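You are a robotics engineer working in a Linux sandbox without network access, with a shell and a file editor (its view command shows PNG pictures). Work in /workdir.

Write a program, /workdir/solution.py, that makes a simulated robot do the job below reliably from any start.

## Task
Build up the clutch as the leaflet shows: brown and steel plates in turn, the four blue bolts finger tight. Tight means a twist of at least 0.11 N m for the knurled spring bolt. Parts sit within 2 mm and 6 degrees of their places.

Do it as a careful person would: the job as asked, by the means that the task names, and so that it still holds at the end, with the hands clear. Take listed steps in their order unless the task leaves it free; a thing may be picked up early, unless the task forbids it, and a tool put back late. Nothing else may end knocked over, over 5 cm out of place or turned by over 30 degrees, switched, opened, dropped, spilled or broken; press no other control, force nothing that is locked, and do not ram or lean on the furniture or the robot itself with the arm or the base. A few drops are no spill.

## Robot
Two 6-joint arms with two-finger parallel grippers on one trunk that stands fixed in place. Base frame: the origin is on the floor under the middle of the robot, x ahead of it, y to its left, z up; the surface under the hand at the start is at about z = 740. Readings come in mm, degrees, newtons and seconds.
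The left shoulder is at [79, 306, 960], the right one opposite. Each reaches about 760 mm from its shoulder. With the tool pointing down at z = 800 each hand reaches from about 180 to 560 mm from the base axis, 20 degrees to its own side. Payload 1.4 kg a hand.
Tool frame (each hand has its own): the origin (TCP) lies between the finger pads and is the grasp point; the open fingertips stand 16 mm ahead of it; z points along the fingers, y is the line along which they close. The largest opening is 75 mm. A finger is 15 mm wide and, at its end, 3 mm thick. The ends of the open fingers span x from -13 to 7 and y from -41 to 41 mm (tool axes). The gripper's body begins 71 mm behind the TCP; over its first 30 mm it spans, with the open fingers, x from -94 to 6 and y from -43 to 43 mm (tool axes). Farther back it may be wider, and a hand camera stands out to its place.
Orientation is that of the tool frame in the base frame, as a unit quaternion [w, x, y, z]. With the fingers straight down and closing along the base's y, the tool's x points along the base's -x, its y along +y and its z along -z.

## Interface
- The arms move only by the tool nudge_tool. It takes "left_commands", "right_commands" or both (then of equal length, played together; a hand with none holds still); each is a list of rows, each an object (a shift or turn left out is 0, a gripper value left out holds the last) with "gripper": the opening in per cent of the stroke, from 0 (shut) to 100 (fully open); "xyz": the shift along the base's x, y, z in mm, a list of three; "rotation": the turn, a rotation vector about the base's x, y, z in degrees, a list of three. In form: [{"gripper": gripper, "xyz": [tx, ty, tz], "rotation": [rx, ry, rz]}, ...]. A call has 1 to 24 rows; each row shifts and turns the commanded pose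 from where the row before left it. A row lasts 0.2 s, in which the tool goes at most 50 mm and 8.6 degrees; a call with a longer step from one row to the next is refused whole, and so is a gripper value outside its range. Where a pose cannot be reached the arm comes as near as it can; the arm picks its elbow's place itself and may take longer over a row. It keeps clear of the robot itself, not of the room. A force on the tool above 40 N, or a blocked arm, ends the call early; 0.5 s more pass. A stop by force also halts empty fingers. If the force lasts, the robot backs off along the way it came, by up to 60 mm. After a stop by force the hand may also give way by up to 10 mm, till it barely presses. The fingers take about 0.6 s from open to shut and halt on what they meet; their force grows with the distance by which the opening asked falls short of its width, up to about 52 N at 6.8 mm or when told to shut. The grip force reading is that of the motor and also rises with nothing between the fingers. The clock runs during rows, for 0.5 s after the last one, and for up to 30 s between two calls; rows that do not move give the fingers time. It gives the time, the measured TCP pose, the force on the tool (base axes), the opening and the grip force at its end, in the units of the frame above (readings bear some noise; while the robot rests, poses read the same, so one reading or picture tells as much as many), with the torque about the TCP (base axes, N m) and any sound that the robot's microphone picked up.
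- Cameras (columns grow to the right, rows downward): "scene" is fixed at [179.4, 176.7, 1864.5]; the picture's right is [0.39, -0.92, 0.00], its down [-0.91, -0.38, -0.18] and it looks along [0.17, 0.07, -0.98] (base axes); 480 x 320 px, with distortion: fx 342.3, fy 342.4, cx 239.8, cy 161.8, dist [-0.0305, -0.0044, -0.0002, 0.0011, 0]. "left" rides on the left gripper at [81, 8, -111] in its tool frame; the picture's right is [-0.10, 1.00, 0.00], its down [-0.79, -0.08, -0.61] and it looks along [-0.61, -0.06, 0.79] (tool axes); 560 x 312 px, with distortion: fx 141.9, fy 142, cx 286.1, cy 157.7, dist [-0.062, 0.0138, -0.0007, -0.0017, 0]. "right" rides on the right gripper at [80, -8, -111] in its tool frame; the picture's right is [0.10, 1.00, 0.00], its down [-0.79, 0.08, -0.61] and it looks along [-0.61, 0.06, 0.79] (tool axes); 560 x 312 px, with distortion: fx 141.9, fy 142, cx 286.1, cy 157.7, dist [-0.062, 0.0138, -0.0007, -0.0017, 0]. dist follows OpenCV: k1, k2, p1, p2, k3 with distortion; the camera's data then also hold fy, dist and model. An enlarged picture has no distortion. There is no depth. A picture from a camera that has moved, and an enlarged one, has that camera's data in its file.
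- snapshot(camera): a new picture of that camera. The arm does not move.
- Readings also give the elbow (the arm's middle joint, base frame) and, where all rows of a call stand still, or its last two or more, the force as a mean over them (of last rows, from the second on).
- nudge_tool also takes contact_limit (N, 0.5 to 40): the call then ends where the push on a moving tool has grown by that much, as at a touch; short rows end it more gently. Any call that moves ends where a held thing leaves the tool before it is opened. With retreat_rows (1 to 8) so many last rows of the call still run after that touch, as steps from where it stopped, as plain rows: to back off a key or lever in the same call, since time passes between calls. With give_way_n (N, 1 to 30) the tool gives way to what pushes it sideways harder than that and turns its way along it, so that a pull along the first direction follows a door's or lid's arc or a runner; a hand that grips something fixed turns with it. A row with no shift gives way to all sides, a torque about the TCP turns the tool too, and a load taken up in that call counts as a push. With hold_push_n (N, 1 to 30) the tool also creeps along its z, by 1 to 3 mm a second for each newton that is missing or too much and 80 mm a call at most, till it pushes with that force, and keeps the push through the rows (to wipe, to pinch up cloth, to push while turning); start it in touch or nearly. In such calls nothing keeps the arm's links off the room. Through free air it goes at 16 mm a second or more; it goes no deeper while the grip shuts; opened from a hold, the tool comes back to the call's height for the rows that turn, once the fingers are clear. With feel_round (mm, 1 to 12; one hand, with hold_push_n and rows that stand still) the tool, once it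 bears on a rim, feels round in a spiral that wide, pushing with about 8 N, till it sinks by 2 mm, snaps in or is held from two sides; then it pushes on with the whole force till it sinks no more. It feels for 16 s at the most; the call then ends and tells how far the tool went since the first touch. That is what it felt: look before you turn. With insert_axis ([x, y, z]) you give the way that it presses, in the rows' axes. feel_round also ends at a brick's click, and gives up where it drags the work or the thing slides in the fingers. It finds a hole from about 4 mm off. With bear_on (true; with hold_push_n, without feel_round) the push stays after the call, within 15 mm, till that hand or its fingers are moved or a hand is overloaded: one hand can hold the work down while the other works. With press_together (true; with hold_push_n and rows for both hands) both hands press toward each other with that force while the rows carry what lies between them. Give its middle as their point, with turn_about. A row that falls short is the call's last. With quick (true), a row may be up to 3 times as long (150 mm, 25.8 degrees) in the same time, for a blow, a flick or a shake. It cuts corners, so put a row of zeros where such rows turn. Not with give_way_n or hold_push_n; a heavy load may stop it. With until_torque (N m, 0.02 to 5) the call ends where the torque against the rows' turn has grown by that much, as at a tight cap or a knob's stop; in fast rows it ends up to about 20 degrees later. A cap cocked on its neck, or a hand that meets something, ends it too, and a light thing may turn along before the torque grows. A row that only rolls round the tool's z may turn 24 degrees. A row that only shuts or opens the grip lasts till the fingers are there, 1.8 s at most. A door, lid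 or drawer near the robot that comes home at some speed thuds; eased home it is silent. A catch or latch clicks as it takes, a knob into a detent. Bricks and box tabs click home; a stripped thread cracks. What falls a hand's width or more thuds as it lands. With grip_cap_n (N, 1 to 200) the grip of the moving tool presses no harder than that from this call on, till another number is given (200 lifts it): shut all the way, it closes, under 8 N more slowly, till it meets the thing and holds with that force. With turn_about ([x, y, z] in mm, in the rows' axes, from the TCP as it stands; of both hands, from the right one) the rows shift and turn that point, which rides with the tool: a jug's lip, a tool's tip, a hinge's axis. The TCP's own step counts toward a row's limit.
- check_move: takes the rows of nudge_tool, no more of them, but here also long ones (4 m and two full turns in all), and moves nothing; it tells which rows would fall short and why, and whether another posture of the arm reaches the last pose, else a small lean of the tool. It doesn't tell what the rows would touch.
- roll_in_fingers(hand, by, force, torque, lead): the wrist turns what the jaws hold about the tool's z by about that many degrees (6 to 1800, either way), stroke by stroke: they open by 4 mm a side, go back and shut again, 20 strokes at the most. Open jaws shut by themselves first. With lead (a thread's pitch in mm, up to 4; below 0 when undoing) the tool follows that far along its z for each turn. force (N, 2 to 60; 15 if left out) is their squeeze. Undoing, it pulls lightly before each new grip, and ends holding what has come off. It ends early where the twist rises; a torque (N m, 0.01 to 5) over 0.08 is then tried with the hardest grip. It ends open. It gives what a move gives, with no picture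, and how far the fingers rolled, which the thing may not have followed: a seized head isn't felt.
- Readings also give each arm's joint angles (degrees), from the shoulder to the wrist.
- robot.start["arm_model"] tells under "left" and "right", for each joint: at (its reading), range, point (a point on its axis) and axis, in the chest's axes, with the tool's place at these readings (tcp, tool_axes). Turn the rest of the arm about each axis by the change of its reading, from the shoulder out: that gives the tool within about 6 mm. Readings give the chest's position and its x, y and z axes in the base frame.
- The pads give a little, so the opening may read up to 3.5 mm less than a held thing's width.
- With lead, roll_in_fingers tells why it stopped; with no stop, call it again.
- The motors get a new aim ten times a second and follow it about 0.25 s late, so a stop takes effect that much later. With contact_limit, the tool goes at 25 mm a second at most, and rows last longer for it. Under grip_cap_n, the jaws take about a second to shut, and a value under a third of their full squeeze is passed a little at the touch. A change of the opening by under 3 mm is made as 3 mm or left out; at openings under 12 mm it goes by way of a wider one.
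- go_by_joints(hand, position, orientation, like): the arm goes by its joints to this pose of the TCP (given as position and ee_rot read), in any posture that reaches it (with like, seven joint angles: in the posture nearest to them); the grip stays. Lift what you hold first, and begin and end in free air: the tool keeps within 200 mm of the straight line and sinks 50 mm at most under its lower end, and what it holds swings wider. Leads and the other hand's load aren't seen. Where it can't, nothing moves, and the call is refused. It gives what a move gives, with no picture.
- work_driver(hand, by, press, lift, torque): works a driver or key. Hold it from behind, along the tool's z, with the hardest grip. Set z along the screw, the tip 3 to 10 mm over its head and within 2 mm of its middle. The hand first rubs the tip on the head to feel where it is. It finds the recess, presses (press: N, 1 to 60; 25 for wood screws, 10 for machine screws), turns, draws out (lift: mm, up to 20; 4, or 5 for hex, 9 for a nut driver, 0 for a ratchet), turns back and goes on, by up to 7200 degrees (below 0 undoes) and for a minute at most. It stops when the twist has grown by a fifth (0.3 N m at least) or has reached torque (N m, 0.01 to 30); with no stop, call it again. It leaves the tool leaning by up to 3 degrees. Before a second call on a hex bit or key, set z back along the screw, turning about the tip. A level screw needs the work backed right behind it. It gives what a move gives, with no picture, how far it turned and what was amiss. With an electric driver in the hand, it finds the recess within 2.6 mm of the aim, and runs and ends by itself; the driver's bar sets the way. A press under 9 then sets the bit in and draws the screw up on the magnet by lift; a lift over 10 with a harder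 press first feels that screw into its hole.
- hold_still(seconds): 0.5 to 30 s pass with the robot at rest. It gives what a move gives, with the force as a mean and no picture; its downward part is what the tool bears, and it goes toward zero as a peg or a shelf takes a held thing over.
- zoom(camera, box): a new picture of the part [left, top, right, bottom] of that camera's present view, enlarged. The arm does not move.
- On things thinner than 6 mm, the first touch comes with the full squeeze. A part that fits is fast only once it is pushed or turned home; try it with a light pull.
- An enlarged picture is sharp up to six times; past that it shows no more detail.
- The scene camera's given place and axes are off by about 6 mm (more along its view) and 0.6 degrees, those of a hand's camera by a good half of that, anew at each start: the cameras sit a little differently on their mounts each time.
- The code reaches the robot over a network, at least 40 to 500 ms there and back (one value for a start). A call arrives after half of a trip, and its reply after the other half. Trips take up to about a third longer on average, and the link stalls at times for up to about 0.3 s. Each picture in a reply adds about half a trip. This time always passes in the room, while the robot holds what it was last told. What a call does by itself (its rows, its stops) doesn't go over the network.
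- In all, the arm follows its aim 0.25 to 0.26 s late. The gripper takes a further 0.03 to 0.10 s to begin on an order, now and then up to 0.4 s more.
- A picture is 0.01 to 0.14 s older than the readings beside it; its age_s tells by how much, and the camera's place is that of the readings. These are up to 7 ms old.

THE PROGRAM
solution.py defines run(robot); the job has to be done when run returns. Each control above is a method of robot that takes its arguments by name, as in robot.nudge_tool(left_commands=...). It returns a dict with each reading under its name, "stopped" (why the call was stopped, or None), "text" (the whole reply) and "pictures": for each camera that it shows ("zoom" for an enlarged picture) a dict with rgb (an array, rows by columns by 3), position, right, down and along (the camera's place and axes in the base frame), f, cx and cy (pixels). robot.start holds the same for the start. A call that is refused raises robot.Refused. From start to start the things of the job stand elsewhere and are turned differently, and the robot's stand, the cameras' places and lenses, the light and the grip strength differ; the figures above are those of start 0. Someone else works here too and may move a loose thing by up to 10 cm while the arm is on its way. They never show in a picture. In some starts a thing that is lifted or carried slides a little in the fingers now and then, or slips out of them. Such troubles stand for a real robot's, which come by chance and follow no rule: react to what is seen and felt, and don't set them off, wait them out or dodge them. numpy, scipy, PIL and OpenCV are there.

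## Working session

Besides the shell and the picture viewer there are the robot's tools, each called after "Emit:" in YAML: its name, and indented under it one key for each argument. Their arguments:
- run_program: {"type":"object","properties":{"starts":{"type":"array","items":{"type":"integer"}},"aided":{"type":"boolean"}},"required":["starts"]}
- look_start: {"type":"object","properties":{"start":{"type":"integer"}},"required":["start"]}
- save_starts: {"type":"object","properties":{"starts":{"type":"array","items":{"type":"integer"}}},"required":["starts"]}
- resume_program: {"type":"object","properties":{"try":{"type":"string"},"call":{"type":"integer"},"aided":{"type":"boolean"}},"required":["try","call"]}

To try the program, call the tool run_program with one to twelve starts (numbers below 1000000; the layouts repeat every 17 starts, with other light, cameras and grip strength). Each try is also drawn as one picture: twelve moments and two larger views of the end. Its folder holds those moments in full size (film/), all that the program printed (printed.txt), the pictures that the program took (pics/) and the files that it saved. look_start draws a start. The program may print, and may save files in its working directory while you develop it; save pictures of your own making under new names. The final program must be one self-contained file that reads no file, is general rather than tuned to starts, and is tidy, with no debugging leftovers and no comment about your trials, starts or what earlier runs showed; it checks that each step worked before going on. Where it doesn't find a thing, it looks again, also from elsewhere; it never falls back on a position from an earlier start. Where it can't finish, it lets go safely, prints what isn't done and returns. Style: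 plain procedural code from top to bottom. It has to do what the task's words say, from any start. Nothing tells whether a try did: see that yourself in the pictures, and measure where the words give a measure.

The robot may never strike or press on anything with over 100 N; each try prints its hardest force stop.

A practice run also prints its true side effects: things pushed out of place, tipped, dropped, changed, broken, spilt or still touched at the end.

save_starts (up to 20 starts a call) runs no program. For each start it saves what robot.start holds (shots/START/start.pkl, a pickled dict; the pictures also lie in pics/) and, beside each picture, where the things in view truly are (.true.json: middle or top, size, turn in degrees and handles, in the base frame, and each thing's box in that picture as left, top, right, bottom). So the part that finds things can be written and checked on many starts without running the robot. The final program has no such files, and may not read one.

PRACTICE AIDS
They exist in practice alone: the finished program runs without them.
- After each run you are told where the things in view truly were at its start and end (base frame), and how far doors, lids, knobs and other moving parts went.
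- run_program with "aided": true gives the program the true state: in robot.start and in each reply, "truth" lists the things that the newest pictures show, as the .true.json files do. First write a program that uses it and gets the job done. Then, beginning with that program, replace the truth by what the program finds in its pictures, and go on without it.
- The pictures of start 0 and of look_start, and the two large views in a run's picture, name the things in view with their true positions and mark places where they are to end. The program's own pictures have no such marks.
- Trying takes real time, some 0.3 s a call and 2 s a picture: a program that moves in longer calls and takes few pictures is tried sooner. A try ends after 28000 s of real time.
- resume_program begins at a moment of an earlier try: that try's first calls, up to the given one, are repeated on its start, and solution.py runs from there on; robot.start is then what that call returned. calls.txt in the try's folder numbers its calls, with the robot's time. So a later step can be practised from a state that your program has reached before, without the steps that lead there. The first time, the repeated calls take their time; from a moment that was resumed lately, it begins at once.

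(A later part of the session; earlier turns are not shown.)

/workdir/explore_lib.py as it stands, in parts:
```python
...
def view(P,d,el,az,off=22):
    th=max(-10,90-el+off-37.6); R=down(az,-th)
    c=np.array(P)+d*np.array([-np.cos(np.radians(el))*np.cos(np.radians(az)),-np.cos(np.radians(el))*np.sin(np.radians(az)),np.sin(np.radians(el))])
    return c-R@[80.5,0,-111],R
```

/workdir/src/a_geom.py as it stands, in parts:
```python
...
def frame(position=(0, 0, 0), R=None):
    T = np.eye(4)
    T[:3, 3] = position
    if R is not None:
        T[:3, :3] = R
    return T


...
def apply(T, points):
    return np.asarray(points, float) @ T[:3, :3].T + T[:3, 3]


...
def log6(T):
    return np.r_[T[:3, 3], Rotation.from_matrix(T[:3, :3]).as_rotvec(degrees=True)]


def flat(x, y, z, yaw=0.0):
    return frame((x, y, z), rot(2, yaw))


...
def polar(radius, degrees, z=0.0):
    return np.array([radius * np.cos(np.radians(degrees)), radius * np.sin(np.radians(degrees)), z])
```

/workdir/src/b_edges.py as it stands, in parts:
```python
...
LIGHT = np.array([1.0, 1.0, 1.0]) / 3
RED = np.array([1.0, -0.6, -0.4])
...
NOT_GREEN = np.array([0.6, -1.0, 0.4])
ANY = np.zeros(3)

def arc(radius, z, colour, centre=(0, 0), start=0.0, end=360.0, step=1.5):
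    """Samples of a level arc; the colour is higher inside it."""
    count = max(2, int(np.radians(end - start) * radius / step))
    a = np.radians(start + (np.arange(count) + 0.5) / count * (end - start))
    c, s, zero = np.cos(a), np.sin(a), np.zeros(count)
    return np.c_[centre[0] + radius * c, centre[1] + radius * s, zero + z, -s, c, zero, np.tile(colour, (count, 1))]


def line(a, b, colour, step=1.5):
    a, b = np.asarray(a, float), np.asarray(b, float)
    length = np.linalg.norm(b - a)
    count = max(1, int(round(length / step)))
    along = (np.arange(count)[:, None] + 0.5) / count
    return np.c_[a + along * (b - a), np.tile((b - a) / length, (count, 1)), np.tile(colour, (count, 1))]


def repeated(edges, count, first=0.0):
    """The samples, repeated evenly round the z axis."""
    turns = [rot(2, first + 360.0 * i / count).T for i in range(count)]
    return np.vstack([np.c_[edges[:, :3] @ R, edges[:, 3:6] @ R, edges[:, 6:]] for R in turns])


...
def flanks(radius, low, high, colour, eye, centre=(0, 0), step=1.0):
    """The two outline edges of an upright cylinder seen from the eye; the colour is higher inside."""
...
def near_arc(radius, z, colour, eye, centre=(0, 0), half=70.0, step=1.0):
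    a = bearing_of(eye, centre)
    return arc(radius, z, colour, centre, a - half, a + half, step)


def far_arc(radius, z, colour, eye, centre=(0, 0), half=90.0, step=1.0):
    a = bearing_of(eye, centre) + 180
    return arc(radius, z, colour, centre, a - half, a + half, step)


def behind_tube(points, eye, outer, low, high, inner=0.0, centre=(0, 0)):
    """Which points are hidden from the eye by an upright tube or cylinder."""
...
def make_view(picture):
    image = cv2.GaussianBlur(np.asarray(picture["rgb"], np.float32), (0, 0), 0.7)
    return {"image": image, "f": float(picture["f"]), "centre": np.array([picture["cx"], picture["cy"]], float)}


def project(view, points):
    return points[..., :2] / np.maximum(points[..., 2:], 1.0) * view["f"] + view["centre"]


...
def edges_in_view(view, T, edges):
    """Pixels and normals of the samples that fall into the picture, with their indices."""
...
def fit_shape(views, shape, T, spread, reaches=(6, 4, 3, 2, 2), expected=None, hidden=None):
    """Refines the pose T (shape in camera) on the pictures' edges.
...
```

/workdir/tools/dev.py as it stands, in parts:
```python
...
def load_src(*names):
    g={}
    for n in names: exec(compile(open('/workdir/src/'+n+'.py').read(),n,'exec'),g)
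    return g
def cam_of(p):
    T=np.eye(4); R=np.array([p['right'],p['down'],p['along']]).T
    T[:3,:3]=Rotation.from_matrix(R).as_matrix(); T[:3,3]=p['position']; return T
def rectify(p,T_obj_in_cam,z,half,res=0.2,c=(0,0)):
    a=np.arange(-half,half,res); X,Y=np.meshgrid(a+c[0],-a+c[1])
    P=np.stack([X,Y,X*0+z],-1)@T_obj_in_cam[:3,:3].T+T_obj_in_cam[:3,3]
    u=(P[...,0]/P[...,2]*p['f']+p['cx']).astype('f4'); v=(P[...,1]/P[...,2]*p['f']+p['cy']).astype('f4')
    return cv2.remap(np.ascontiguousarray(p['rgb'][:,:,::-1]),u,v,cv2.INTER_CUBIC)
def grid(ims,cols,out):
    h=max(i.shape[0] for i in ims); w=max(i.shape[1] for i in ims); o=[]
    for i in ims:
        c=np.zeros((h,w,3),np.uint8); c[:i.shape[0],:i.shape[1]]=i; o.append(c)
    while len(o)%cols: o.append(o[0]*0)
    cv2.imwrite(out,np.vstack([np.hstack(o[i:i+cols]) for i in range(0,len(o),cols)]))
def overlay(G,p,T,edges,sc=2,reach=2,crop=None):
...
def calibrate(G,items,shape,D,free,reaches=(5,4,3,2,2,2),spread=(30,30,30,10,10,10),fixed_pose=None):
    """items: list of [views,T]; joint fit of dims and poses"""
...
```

View /tmp/a.png

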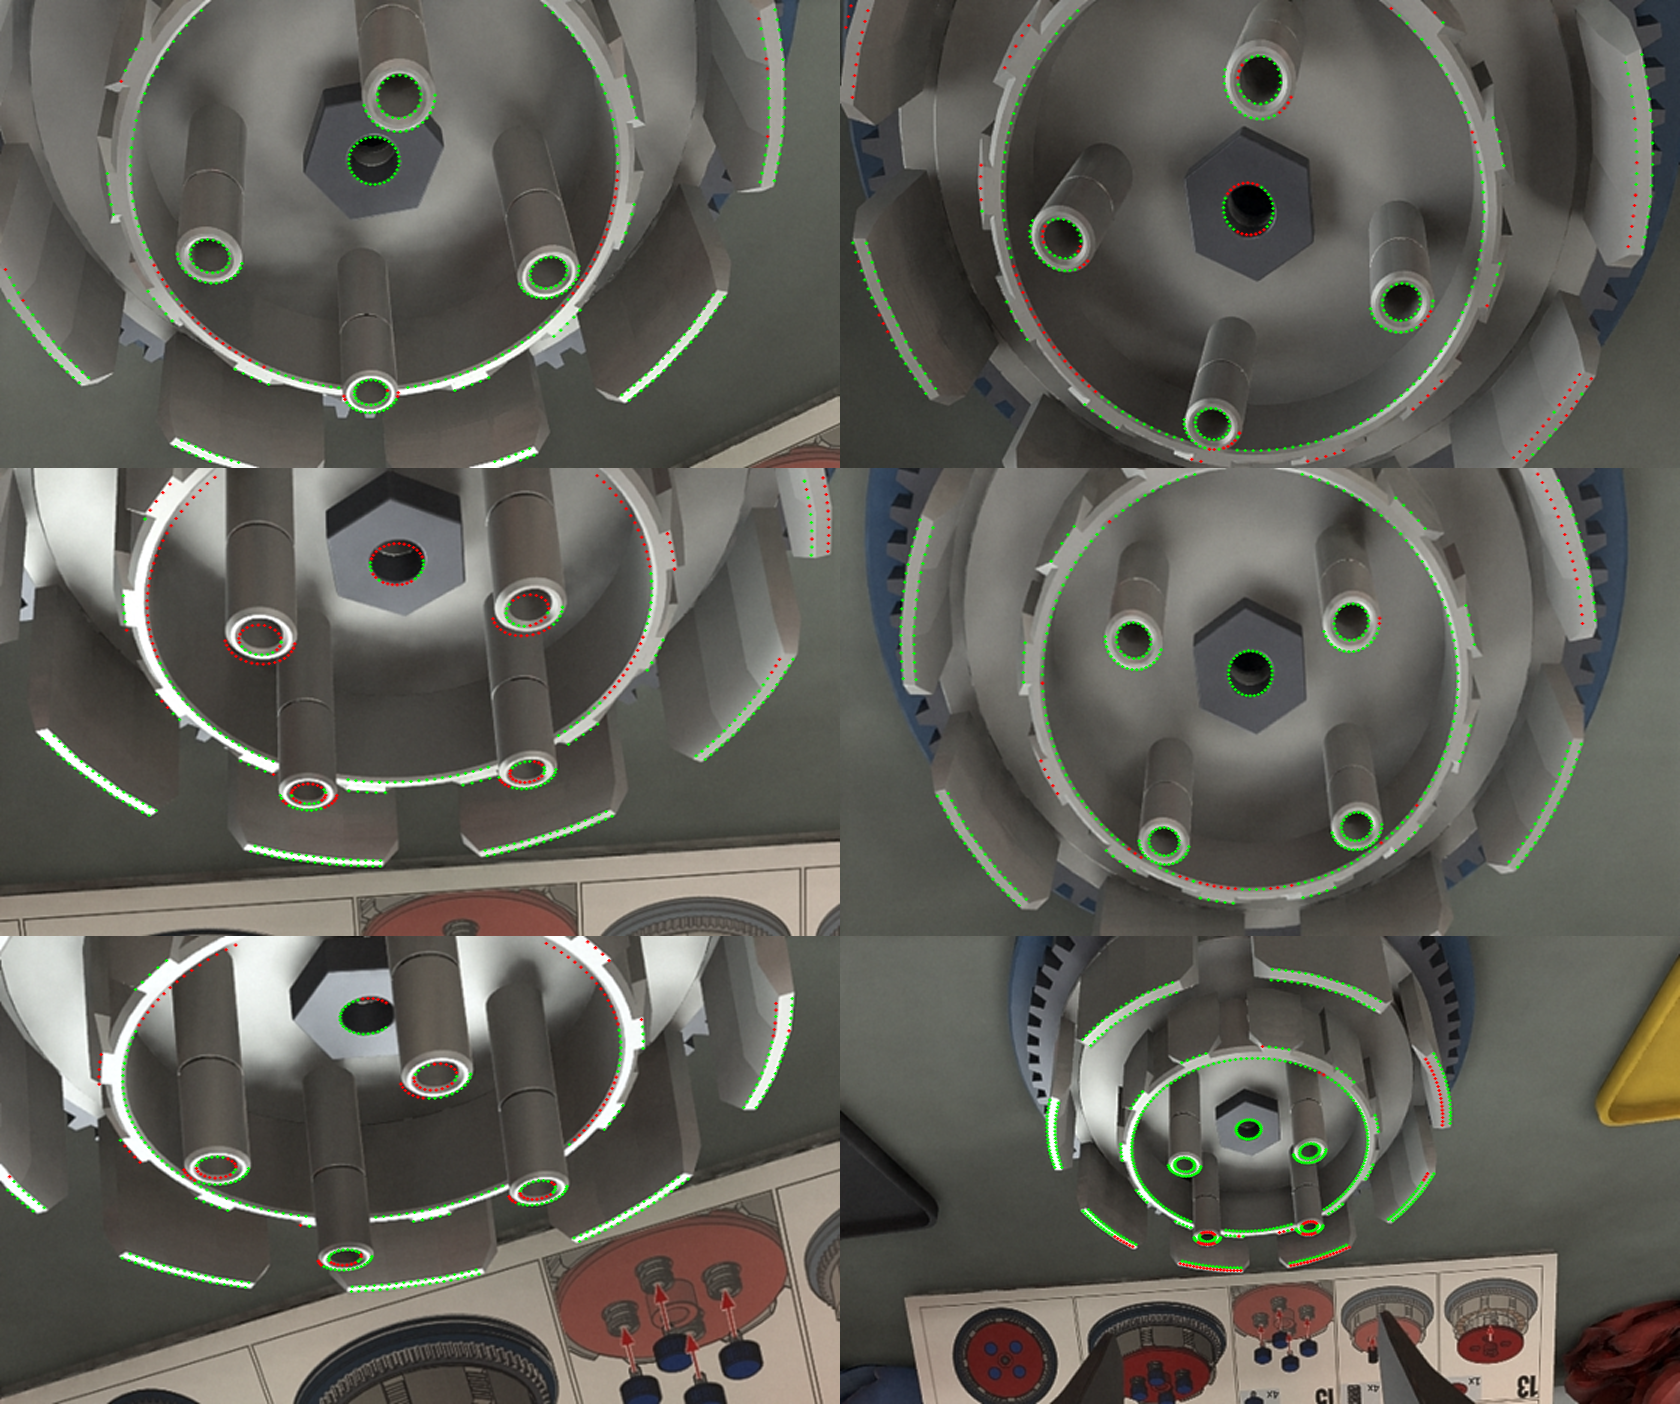

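```bash
cd /workdir; cat > /tmp/t3.py <<'E'
import sys; sys.path.insert(0,'/workdir/tools')
from dev import *
L={e[0]:e for e in pickle.load(open('runs/008_start0/log.pkl','rb'))}
for n in ['B_01','B_03','B_05','B_08','G_15','G_18']:
    a,b=L[n][3],L[n+'a'][3]
    s=b['f']/a['f']
    M=np.array([[s,0,b['cx']-s*a['cx']],[0,s,b['cy']-s*a['cy']]],'f4')
    A=cv2.cvtColor(a['rgb'],cv2.COLOR_RGB2GRAY).astype('f4'); Bm=cv2.GaussianBlur(cv2.cvtColor(b['rgb'],cv2.COLOR_RGB2GRAY).astype('f4'),(0,0),1)
    cc,W=cv2.findTransformECC(A,Bm,M.copy(),cv2.MOTION_AFFINE,(3,100,1e-6),None,1)
    c=np.linalg.solve(M[:,:2],np.array([280,156])-M[:,2])
    print(n,round(s,3),round(cc,3),(W[:,:2]/s).round(4).ravel(),((W-M)@np.r_[c,1]).round(2),'expected if edge conv',round(.5*s-.5,2))
p=L['B_05a'][3]['rgb']; q=L['B_03a'][3]['rgb']
grid([cv2.resize(np.ascontiguousarray(p[40:180,70:230,::-1]),None,fx=5,fy=5,interpolation=cv2.INTER_CUBIC),cv2.resize(np.ascontiguousarray(q[100:240,330:490,::-1]),None,fx=5,fy=5,interpolation=cv2.INTER_CUBIC)],2,'/tmp/a.png')
E
python3 /tmp/t3.py
```

```text
B_01 2.071 0.971 [ 1.0010e+00  1.5000e-03 -4.0000e-04  1.0019e+00] [-0.28 -0.63] expected if edge conv 0.54
B_03 2.042 0.96 [ 9.985e-01 -1.300e-03  8.000e-04  9.987e-01] [0.89 1.57] expected if edge conv 0.52
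B_05 2.139 0.984 [ 1.0042 -0.0025  0.0021  1.0078] [-0.06 -3.17] expected if edge conv 0.57
B_08 1.777 0.971 [ 9.907e-01 -4.000e-04 -7.000e-04  9.822e-01] [ 1.98 13.71] expected if edge conv 0.39
G_15 1.28 0.984 [ 1.0015 -0.0043  0.0024  1.004 ] [ 0.95 -1.37] expected if edge conv 0.14
G_18 1.265 0.974 [ 1.0012 -0.0032  0.0016  1.0028] [ 0.27 -1.23] expected if edge conv 0.13
```

View /tmp/a.png

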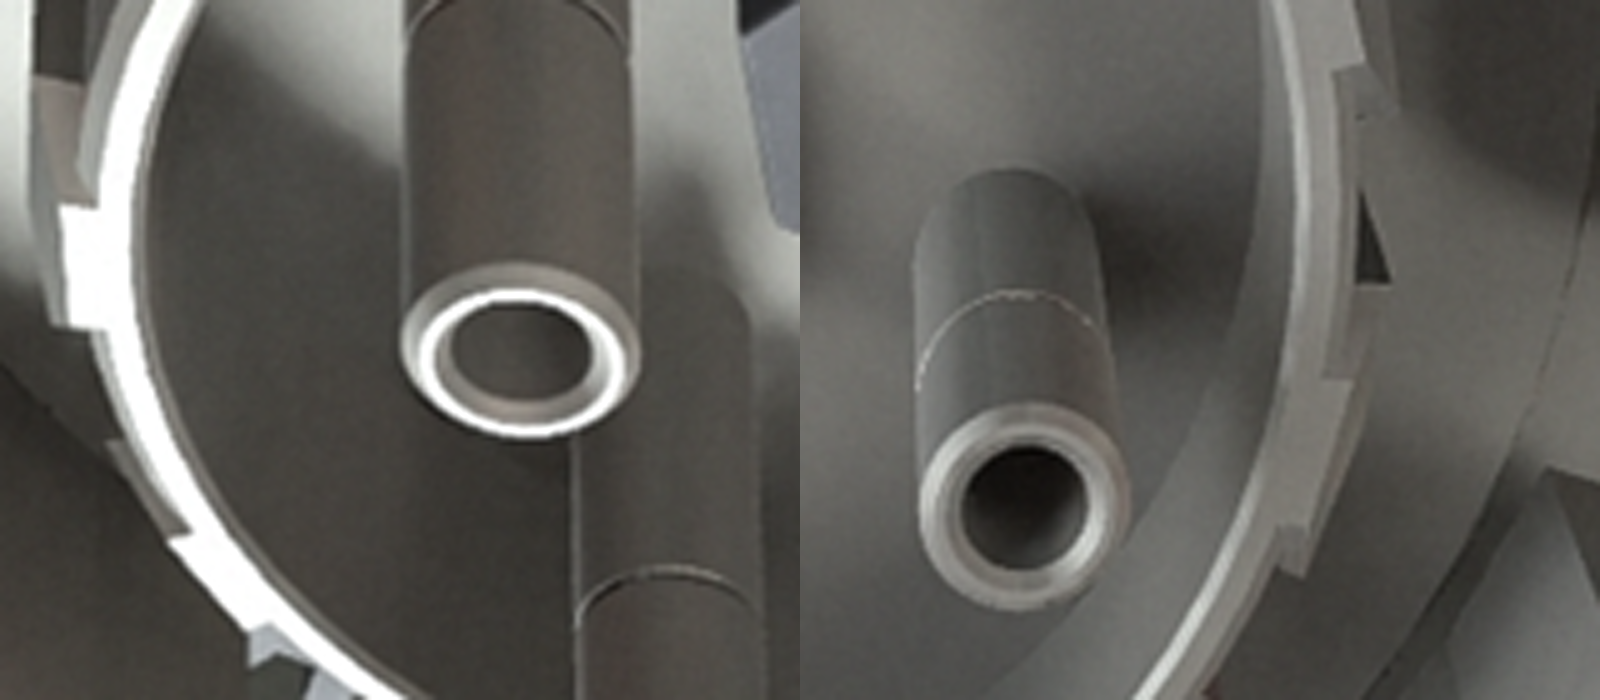

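```bash
cd /workdir; cat > /tmp/t2.py <<'E'
import sys; sys.path.insert(0,'/workdir/tools')
from dev import *
G=load_src('a_geom','b_edges'); globals().update(G)
L={e[0]:e for e in pickle.load(open('runs/008_start0/log.pkl','rb'))}
for n in ['B_01','B_03','B_05','B_08','G_15','G_18']:
    print(n,log6(inv(cam_of(L[n][3]))@cam_of(L[n+'a'][3])).round(2), L[n][3]['age_s'])
D,its=pickle.load(open('/tmp/bk.pkl','rb'))
D=dict(pcd=26.26,pr=5.0,pz1=65.3,pro=4.3,pri=3.6,ph=2.9,phz=65.3,hz=51.3,hi=39.5,fi=61.4,fo=63.7,fz=54.8,fa=12,nz=37.2,nr=10.5,br=4.3,sr=80,sz=8,ho=42.4,sz0=1,sr1=79,sz1=10)
def basket(eye,D):
    posts=[polar(D['pcd'],a)[:2] for a in(45,135,225,315)]
    E=[]
    for c in posts:
        E+=[far_arc(D['ph'],D['phz'],-LIGHT,eye,c,step=.8),near_arc(D['pri'],66,-LIGHT,eye,c,40,step=.8),
            far_arc(D['pro'],66,LIGHT,eye,c,40,step=.8),near_arc(D['pr'],D['pz1'],LIGHT,eye,c,90),flanks(D['pr'],54,65,ANY,eye,c)]
    top=np.vstack(E)
    E=[arc(D['hi'],D['hz'],-LIGHT),repeated(arc(D['ho'],D['hz'],LIGHT,start=11,end=19),12),
       repeated(np.vstack([arc(D['fi'],D['fz'],-LIGHT,start=22.5-D['fa'],end=22.5+D['fa']),arc(D['fo'],D['fz'],LIGHT,start=22.5-D['fa'],end=22.5+D['fa'])]),8),
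       arc(D['br'],D['nz'],-LIGHT,step=.8),repeated(line([D['nr'],-4.5,D['nz']],[D['nr'],4.5,D['nz']],ANY),6,30)]
    E=np.vstack(E); h=np.zeros(len(E),bool)
    for c in posts: h|=behind_tube(E[:,:3],eye,5.5,20,66,centre=c)
    h|=behind_tube(E[:,:3],eye,42.5,20,51.3,38.5)&(E[:,2]<50)
    return np.vstack([top,E[~h],near_arc(80,D['sz'],BLUE,eye,half=100,step=3)])
items=[]
for n,T in its:
    for m in (n,n[:-1]):
        T2=inv(cam_of(L[m][3]))@cam_of(L[n][3])@T
        items.append([[make_view(L[m][3])],T2,m])
fr=['pro','pri','ph','phz','pr','pz1','hz','hi','fi','fo','fz','nz','nr','br','ho']
calibrate(G,items,basket,D,fr+['sz'],reaches=(6,5,4,3,3,3,2,2,2))
grid([overlay(G,L[it[2]][3],it[1],basket(inv(it[1])[:3,3],D),1.4) for it in [items[i] for i in(0,1,3,4,7,9)]],2,'/tmp/a.png')
pickle.dump((D,[(it[2],it[1]) for it in items]),open('/tmp/bk2.pkl','wb'))
E
python3 /tmp/t2.py
```

```text
B_01 [ 0.06 -0.03  0.12 -0.02 -0.    0.02] 0.087
B_03 [-0.12  0.27  0.21  0.03  0.03 -0.04] 0.098
B_05 [-0.08  0.09  0.19 -0.09  0.05 -0.03] 0.099
B_08 [ 0.08 -0.08 -0.21  0.1  -0.04  0.01] 0.091
G_15 [-0.18  0.    0.17 -0.05  0.05 -0.06] 0.087
G_18 [-0.13  0.03  0.04 -0.05  0.06 -0.03] 0.082
inl 0.90 rms 0.41 pro=4.71(0.02) pri=3.07(0.02) ph=2.94(0.01) phz=65.56(0.03) pr=4.90(0.01) pz1=65.66(0.03) hz=50.63(0.03) hi=38.93(0.01) fi=61.56(0.02) fo=63.82(0.02) fz=54.32(0.03) nz=36.86(0.03) nr=10.50(0.01) br=4.36(0.01) ho=42.53(0.01) sz=7.80(0.09)
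```

View /tmp/a.png

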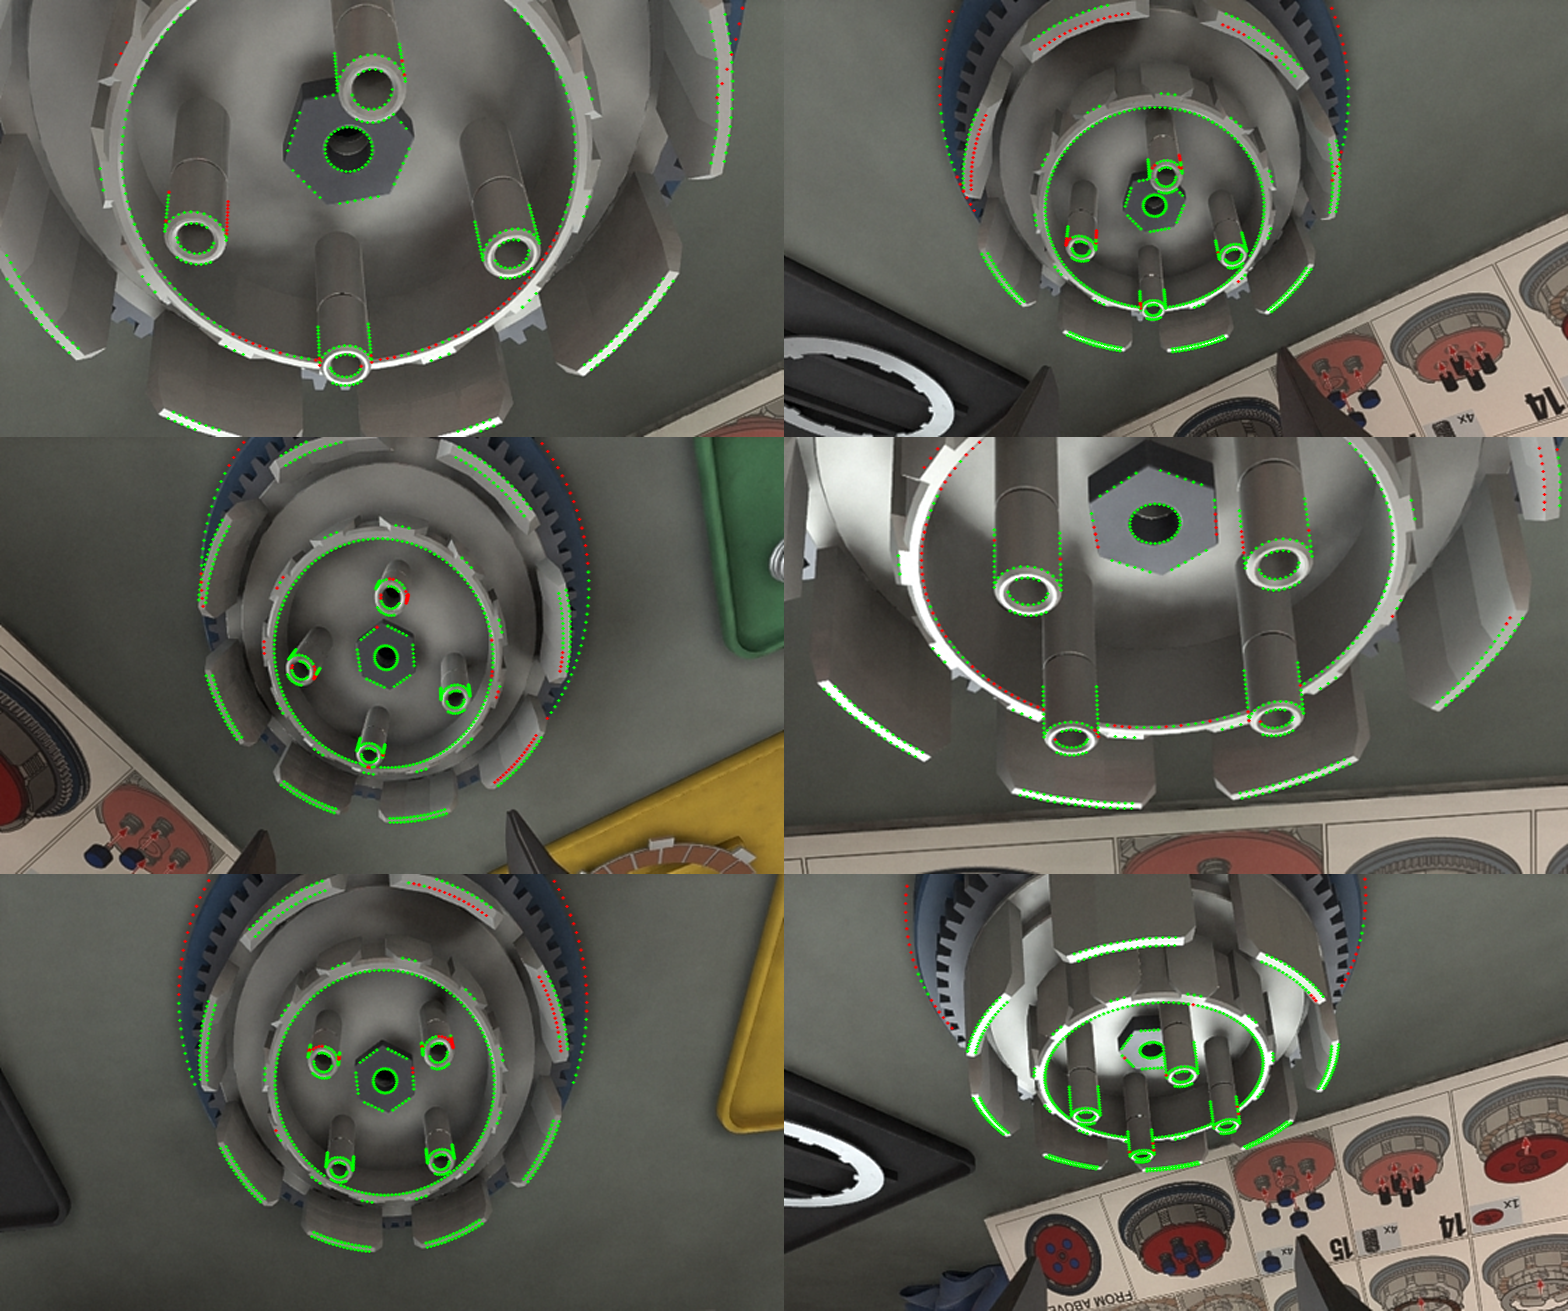

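```bash
cd /workdir
cat >> src/b_edges.py <<'E'


def edge_maps(view, colour, blur):
    """Softened and evened gradients of one colour weighting, kept with the view."""
    key = (tuple(np.abs(colour)), blur)
    if key not in view:
        weights = colour * np.sign(colour[0]) if colour.any() else LIGHT
        plain = cv2.GaussianBlur(view["image"] @ weights.astype(np.float32), (0, 0), blur)
        level = cv2.GaussianBlur(view["image"].mean(2), (0, 0), 2 * blur) + 25
        gx, gy = [cv2.Sobel(plain, cv2.CV_32F, *d, scale=blur / 8) / level for d in ((1, 0), (0, 1))]
        size = np.hypot(gx, gy) + 0.03
        view[key] = (gx / size, gy / size)
    gx, gy = view[key]
    return (-gx, -gy) if colour[0] < 0 else (gx, gy)


def shifted_poses(view, shape, T, radius, count=3, blur=1.5, hidden=None):
    """Slides the shape's outline over the picture by up to `radius` pixels; gives the best (rating, pose) pairs."""
    edges = shape(inv(T)[:3, 3])
    if hidden is not None:
        edges = edges[~hidden(apply(T, edges[:, :3]))]
    keep, pixels, normals = edges_in_view(view, T, edges)
    if len(keep) < 12:
        return []
    pick = np.linspace(0, len(keep) - 1, min(len(keep), 220)).astype(int)
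    step = max(1, int(round(blur)))
    radius = int(radius) // step * step
    rating = np.zeros((2 * radius // step + 1,) * 2, np.float32)
    padded = {}
    for (u, v), (nx, ny), colour in zip(np.round(pixels[pick]).astype(int), normals[pick], edges[keep[pick], 6:]):
        if tuple(colour) not in padded:
            padded[tuple(colour)] = [np.pad(g, radius) for g in edge_maps(view, colour, blur)]
        gx, gy = [g[v:v + 2 * radius + 1:step, u:u + 2 * radius + 1:step] for g in padded[tuple(colour)]]
        response = gx * nx + gy * ny
        rating += response * np.abs(response) if colour.any() else 0.6 * response ** 2
    peaks = np.argwhere(rating >= cv2.dilate(rating, np.ones((5, 5), np.uint8)))
    peaks = peaks[np.argsort(-rating[tuple(peaks.T)])[:count]]
    middle = apply(T, edges[keep, :3].mean(0))
    poses = []
    for row, column in peaks:
        pixel = project(view, middle) + np.array([column, row]) * step - radius
        ray = np.r_[(pixel - view["centre"]) / view["f"], 1.0]
        poses.append((float(rating[row, column]) / len(pick),
                      frame(ray / np.linalg.norm(ray) * np.linalg.norm(middle) - middle) @ T))
    return poses
E
cat > /tmp/t4.py <<'E'
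import sys; sys.path.insert(0,'/workdir/tools')
from dev import *
G=load_src('a_geom','b_edges'); globals().update(G)
L={e[0]:e for e in pickle.load(open('runs/008_start0/log.pkl','rb'))}
def init(n,shape,W,yaws=(0,),spread=(15,15,15,4,4,4),rad=60):
    v=make_view(L[n][3]); T0=inv(cam_of(L[n][3]))@W; c=[]
    for y in yaws:
        for sc in(0.93,1,1.07):
            T=T0@flat(0,0,0,y); T[:3,3]*=sc
            c+=shifted_poses(v,shape,T,rad,2,2.0)
    c.sort(key=lambda a:-a[0]); best=None
    for s,T in c[:4]:
        f=fit_shape([v],shape,T,spread,(12,9,6,5,4,3,2,2))
        if best is None or f[1]>best[1]: best=f
    return [[v],best[0],n,best[1]]
if __name__=='__main__':
    st=lambda eye:np.vstack([arc(59,0,LIGHT),arc(46,0,-LIGHT)])
    br=lambda eye:np.vstack([arc(60,0,-LIGHT),arc(47,0,LIGHT)])
    rd=lambda eye:np.vstack([far_arc(58,0,RED,eye,half=120),arc(58,0,LIGHT)])
    ims=[]
    for n,sh,W in[('S_21',st,flat(323,47,753)),('Y_11',br,flat(314,521,754)),('R_25',rd,flat(477,-107,763))]:
        it=init(n,sh,W); print(it[3]); im=rectify(L[n][3],it[1],0,70,0.25)
        for r in (45,50,55,60,65): cv2.ellipse(im,(280,280),(r*4,r*4),0,80,110,(0,255,0),1)
        ims.append(im)
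    grid(ims,3,'/tmp/a.png')
E
python3 /tmp/t4.py
```

```text
0.9086651053864169
0.32367149758454106
0.9933035714285714
```

View /tmp/a.png

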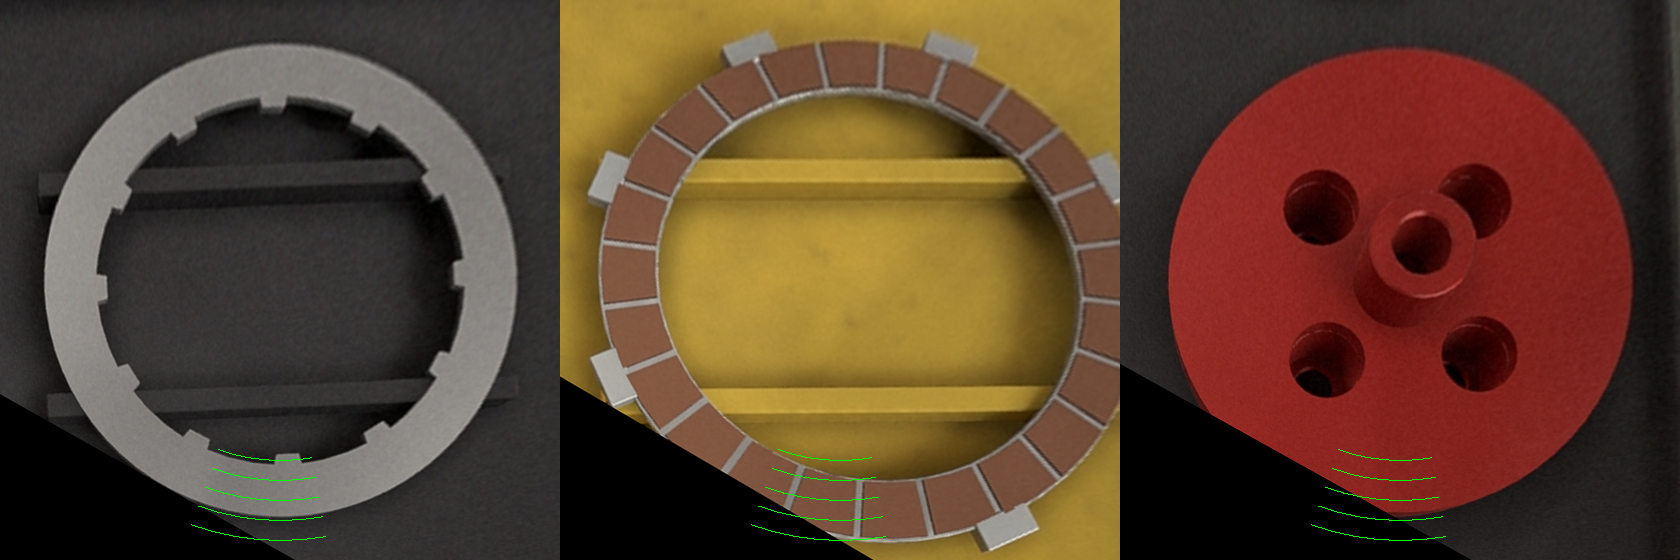

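```bash
cd /workdir; python3 - <<'E'
s=open('src/b_edges.py').read()
s=s.replace("""    key = (tuple(np.abs(colour)), blur)
    if key not in view:
        weights = colour * np.sign(colour[0]) if colour.any() else LIGHT
""","""    key = (tuple(colour), blur)
    if key not in view:
        weights = colour if colour.any() else LIGHT
""").replace("""    gx, gy = view[key]
    return (-gx, -gy) if colour[0] < 0 else (gx, gy)
""","""    return view[key]
""").replace("ANY = np.zeros(3)","BROWN = np.array([1.0, -1.4, 0.3])\nPALE = np.array([0.0, 0.0, 1.0])\nANY = np.zeros(3)")
open('src/b_edges.py','w').write(s)
E
cat > /tmp/t5.py <<'E'
exec(open('/tmp/t4.py').read().split("if __name__")[0])
for e in pickle.load(open('runs/006_start6/log.pkl','rb')): L[e[0]]=e
DS=dict(ri=45.7,rt=43,tw=3)
def steel(eye,D=DS):
    return np.vstack([arc(59,0,LIGHT,step=2),repeated(np.vstack([arc(D['ri'],0,-LIGHT,start=6,end=24),line([D['rt'],2.4,0],[D['rt'],-2.4,0],LIGHT),
      line([43.4,-D['tw'],0],[45.2,-D['tw'],0],LIGHT,.6),line([45.2,D['tw'],0],[43.4,D['tw'],0],LIGHT,.6)]),12)])
DB=dict(ri=46.5,ro=58.5,gw=.6,rt=65,tw=6,tz=0)
def brown(eye,D=DB):
    pad=np.vstack([arc(D['ro'],0,BROWN,start=2,end=13,step=2.5),arc(D['ri'],0,-BROWN,start=2,end=13,step=2.5),line([48,D['gw'],0],[57,D['gw'],0],BROWN,3),line([57,-D['gw'],0],[48,-D['gw'],0],BROWN,3)])
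    z=D['tz'];tab=np.vstack([line([D['rt'],-5,z],[D['rt'],5,z],PALE),line([60,-D['tw'],z],[64.3,-D['tw'],z],PALE,1),line([64.3,D['tw'],z],[60,D['tw'],z],PALE,1)])
    return np.vstack([repeated(pad,24),repeated(tab,8)])
DR=dict(pcd=27,hr=9.5,bz=15,bo=12,bi=7,bf=12,lz=-7)
def red(eye,D=DR):
    E=np.vstack([far_arc(58,0,RED,eye,half=95,step=2),near_arc(58,0,LIGHT,eye,half=70,step=2),repeated(arc(D['hr'],0,-LIGHT,(D['pcd'],0)),4,45)])
    E=E[~behind_tube(E[:,:3],eye,13,0,15)]
    return np.vstack([E,arc(D['bi'],D['bz'],-LIGHT,step=1),near_arc(D['bo'],D['bz'],LIGHT,eye),far_arc(D['bo'],D['bz'],ANY,eye),flanks(D['bf'],1,13,ANY,eye)])
ims=[]
S=[init(n,steel,flat(*p,753)) for n,p in[('S_20',(323,47)),('S_21',(323,47)),('S_22',(477,47)),('S_23',(323,-107)),('S_24',(323,-107)),('s1',(373,-3))]]
print([round(i[3],2) for i in S]); calibrate(G,S,steel,DS,list(DS),(3,2,2,2))
Y=[init(n,brown,flat(*p,754,22),yaws=(-4,0,4)) for n,p in[('Y_10',(314,521)),('Y_11',(314,521)),('Y_12',(468,520)),('Y_13',(315,675)),('y1',(361,440))]]
print([round(i[3],2) for i in Y]); calibrate(G,Y,brown,DB,['ri','ro','gw','tw','tz'],(3,2,2,2))
R=[init(n,red,flat(*p,763)) for n,p in[('R_25',(477,-107)),('R_26',(477,-107)),('R_27',(477,-107)),('p1',(527,-157))]]
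print([round(i[3],2) for i in R]); calibrate(G,R,red,DR,['pcd','hr','bz','bo','bi','bf'],(6,5,4,3,2,2,2))
grid([overlay(G,L[it[2]][3],it[1],sh(inv(it[1])[:3,3]),1.4) for it,sh in [(S[1],steel),(Y[0],brown),(R[0],red),(R[2],red)]],2,'/tmp/a.png')
pickle.dump({it[2]:it[1] for it in S+Y+R},open('/tmp/poses.pkl','wb'))
exec("def basket"+open('/tmp/t2.py').read().split("def basket")[1].split("items=[]")[0].replace("near_arc(80,D['sz']","near_arc(D['sr'],D['sz']"))
D,its=pickle.load(open('/tmp/bk2.pkl','rb')); k=27/26.26
for n in D:
    if n in('pcd','pr','pro','pri','ph','hi','fi','fo','nr','br','ho'): D[n]*=k
    if n in('pz1','phz','hz','fz','nz'): D[n]=66+(D[n]-66)*k
items=[]
for n,T in its:
    T=T@frame((0,0,66)); T[:3,3]*=k; items.append([[make_view(L[n][3])],T@frame((0,0,-66)),n])
for n in ['B_02','B_02a','B_04','B_04a','B_07','B_07a','B_09']: items.append(init(n,lambda e:basket(e,D),flat(499,291,740,-2),rad=90))
for n in ['b1','b2','b2c','b3']: items.append(init(n,lambda e:basket(e,D),flat(536,234,740,7),rad=90))
print([round(i[3],2) for i in items[10:]])
calibrate(G,items,basket,D,['pro','pri','ph','phz','pr','pz1','hz','hi','fi','fo','fz','nz','nr','br','ho','sz','sr'],(4,3,3,2,2,2))
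P=pickle.load(open('/tmp/poses.pkl','rb')); P.update({it[2]:it[1] for it in items}); pickle.dump(P,open('/tmp/poses.pkl','wb'))
E
python3 /tmp/t5.py
```

```text
[0.99, 0.99, 0.99, 0.99, 1.0, 0.99]
inl 1.00 rms 0.18 ri=45.87(0.01) rt=43.27(0.01) tw=3.13(0.01)
[0.8, 0.87, 0.86, 0.85, 0.64]
inl 0.99 rms 0.24 ri=47.56(0.02) ro=59.30(0.02) gw=0.86(0.01) tw=6.03(0.01) tz=0.12(0.03)
[0.77, 0.77, 0.74, 0.18]
inl 0.76 rms 0.39 pcd=26.95(0.02) hr=9.38(0.01) bz=13.80(0.02) bo=11.86(0.02) bi=6.66(0.03) bf=11.92(0.03)
[0.88, 0.9, 0.88, 0.92, 0.85, 0.86, 0.9, 0.88, 0.89, 0.68, 0.9]
inl 0.91 rms 0.40 pro=4.81(0.02) pri=3.17(0.02) ph=3.02(0.01) phz=65.52(0.02) pr=5.03(0.00) pz1=65.60(0.02) hz=50.18(0.02) hi=40.00(0.01) fi=63.19(0.01) fo=65.53(0.01) fz=54.04(0.02) nz=36.01(0.02) nr=10.83(0.01) br=4.45(0.01) ho=43.65(0.01) sz=13.13(0.07) sr=80.02(0.02)
```

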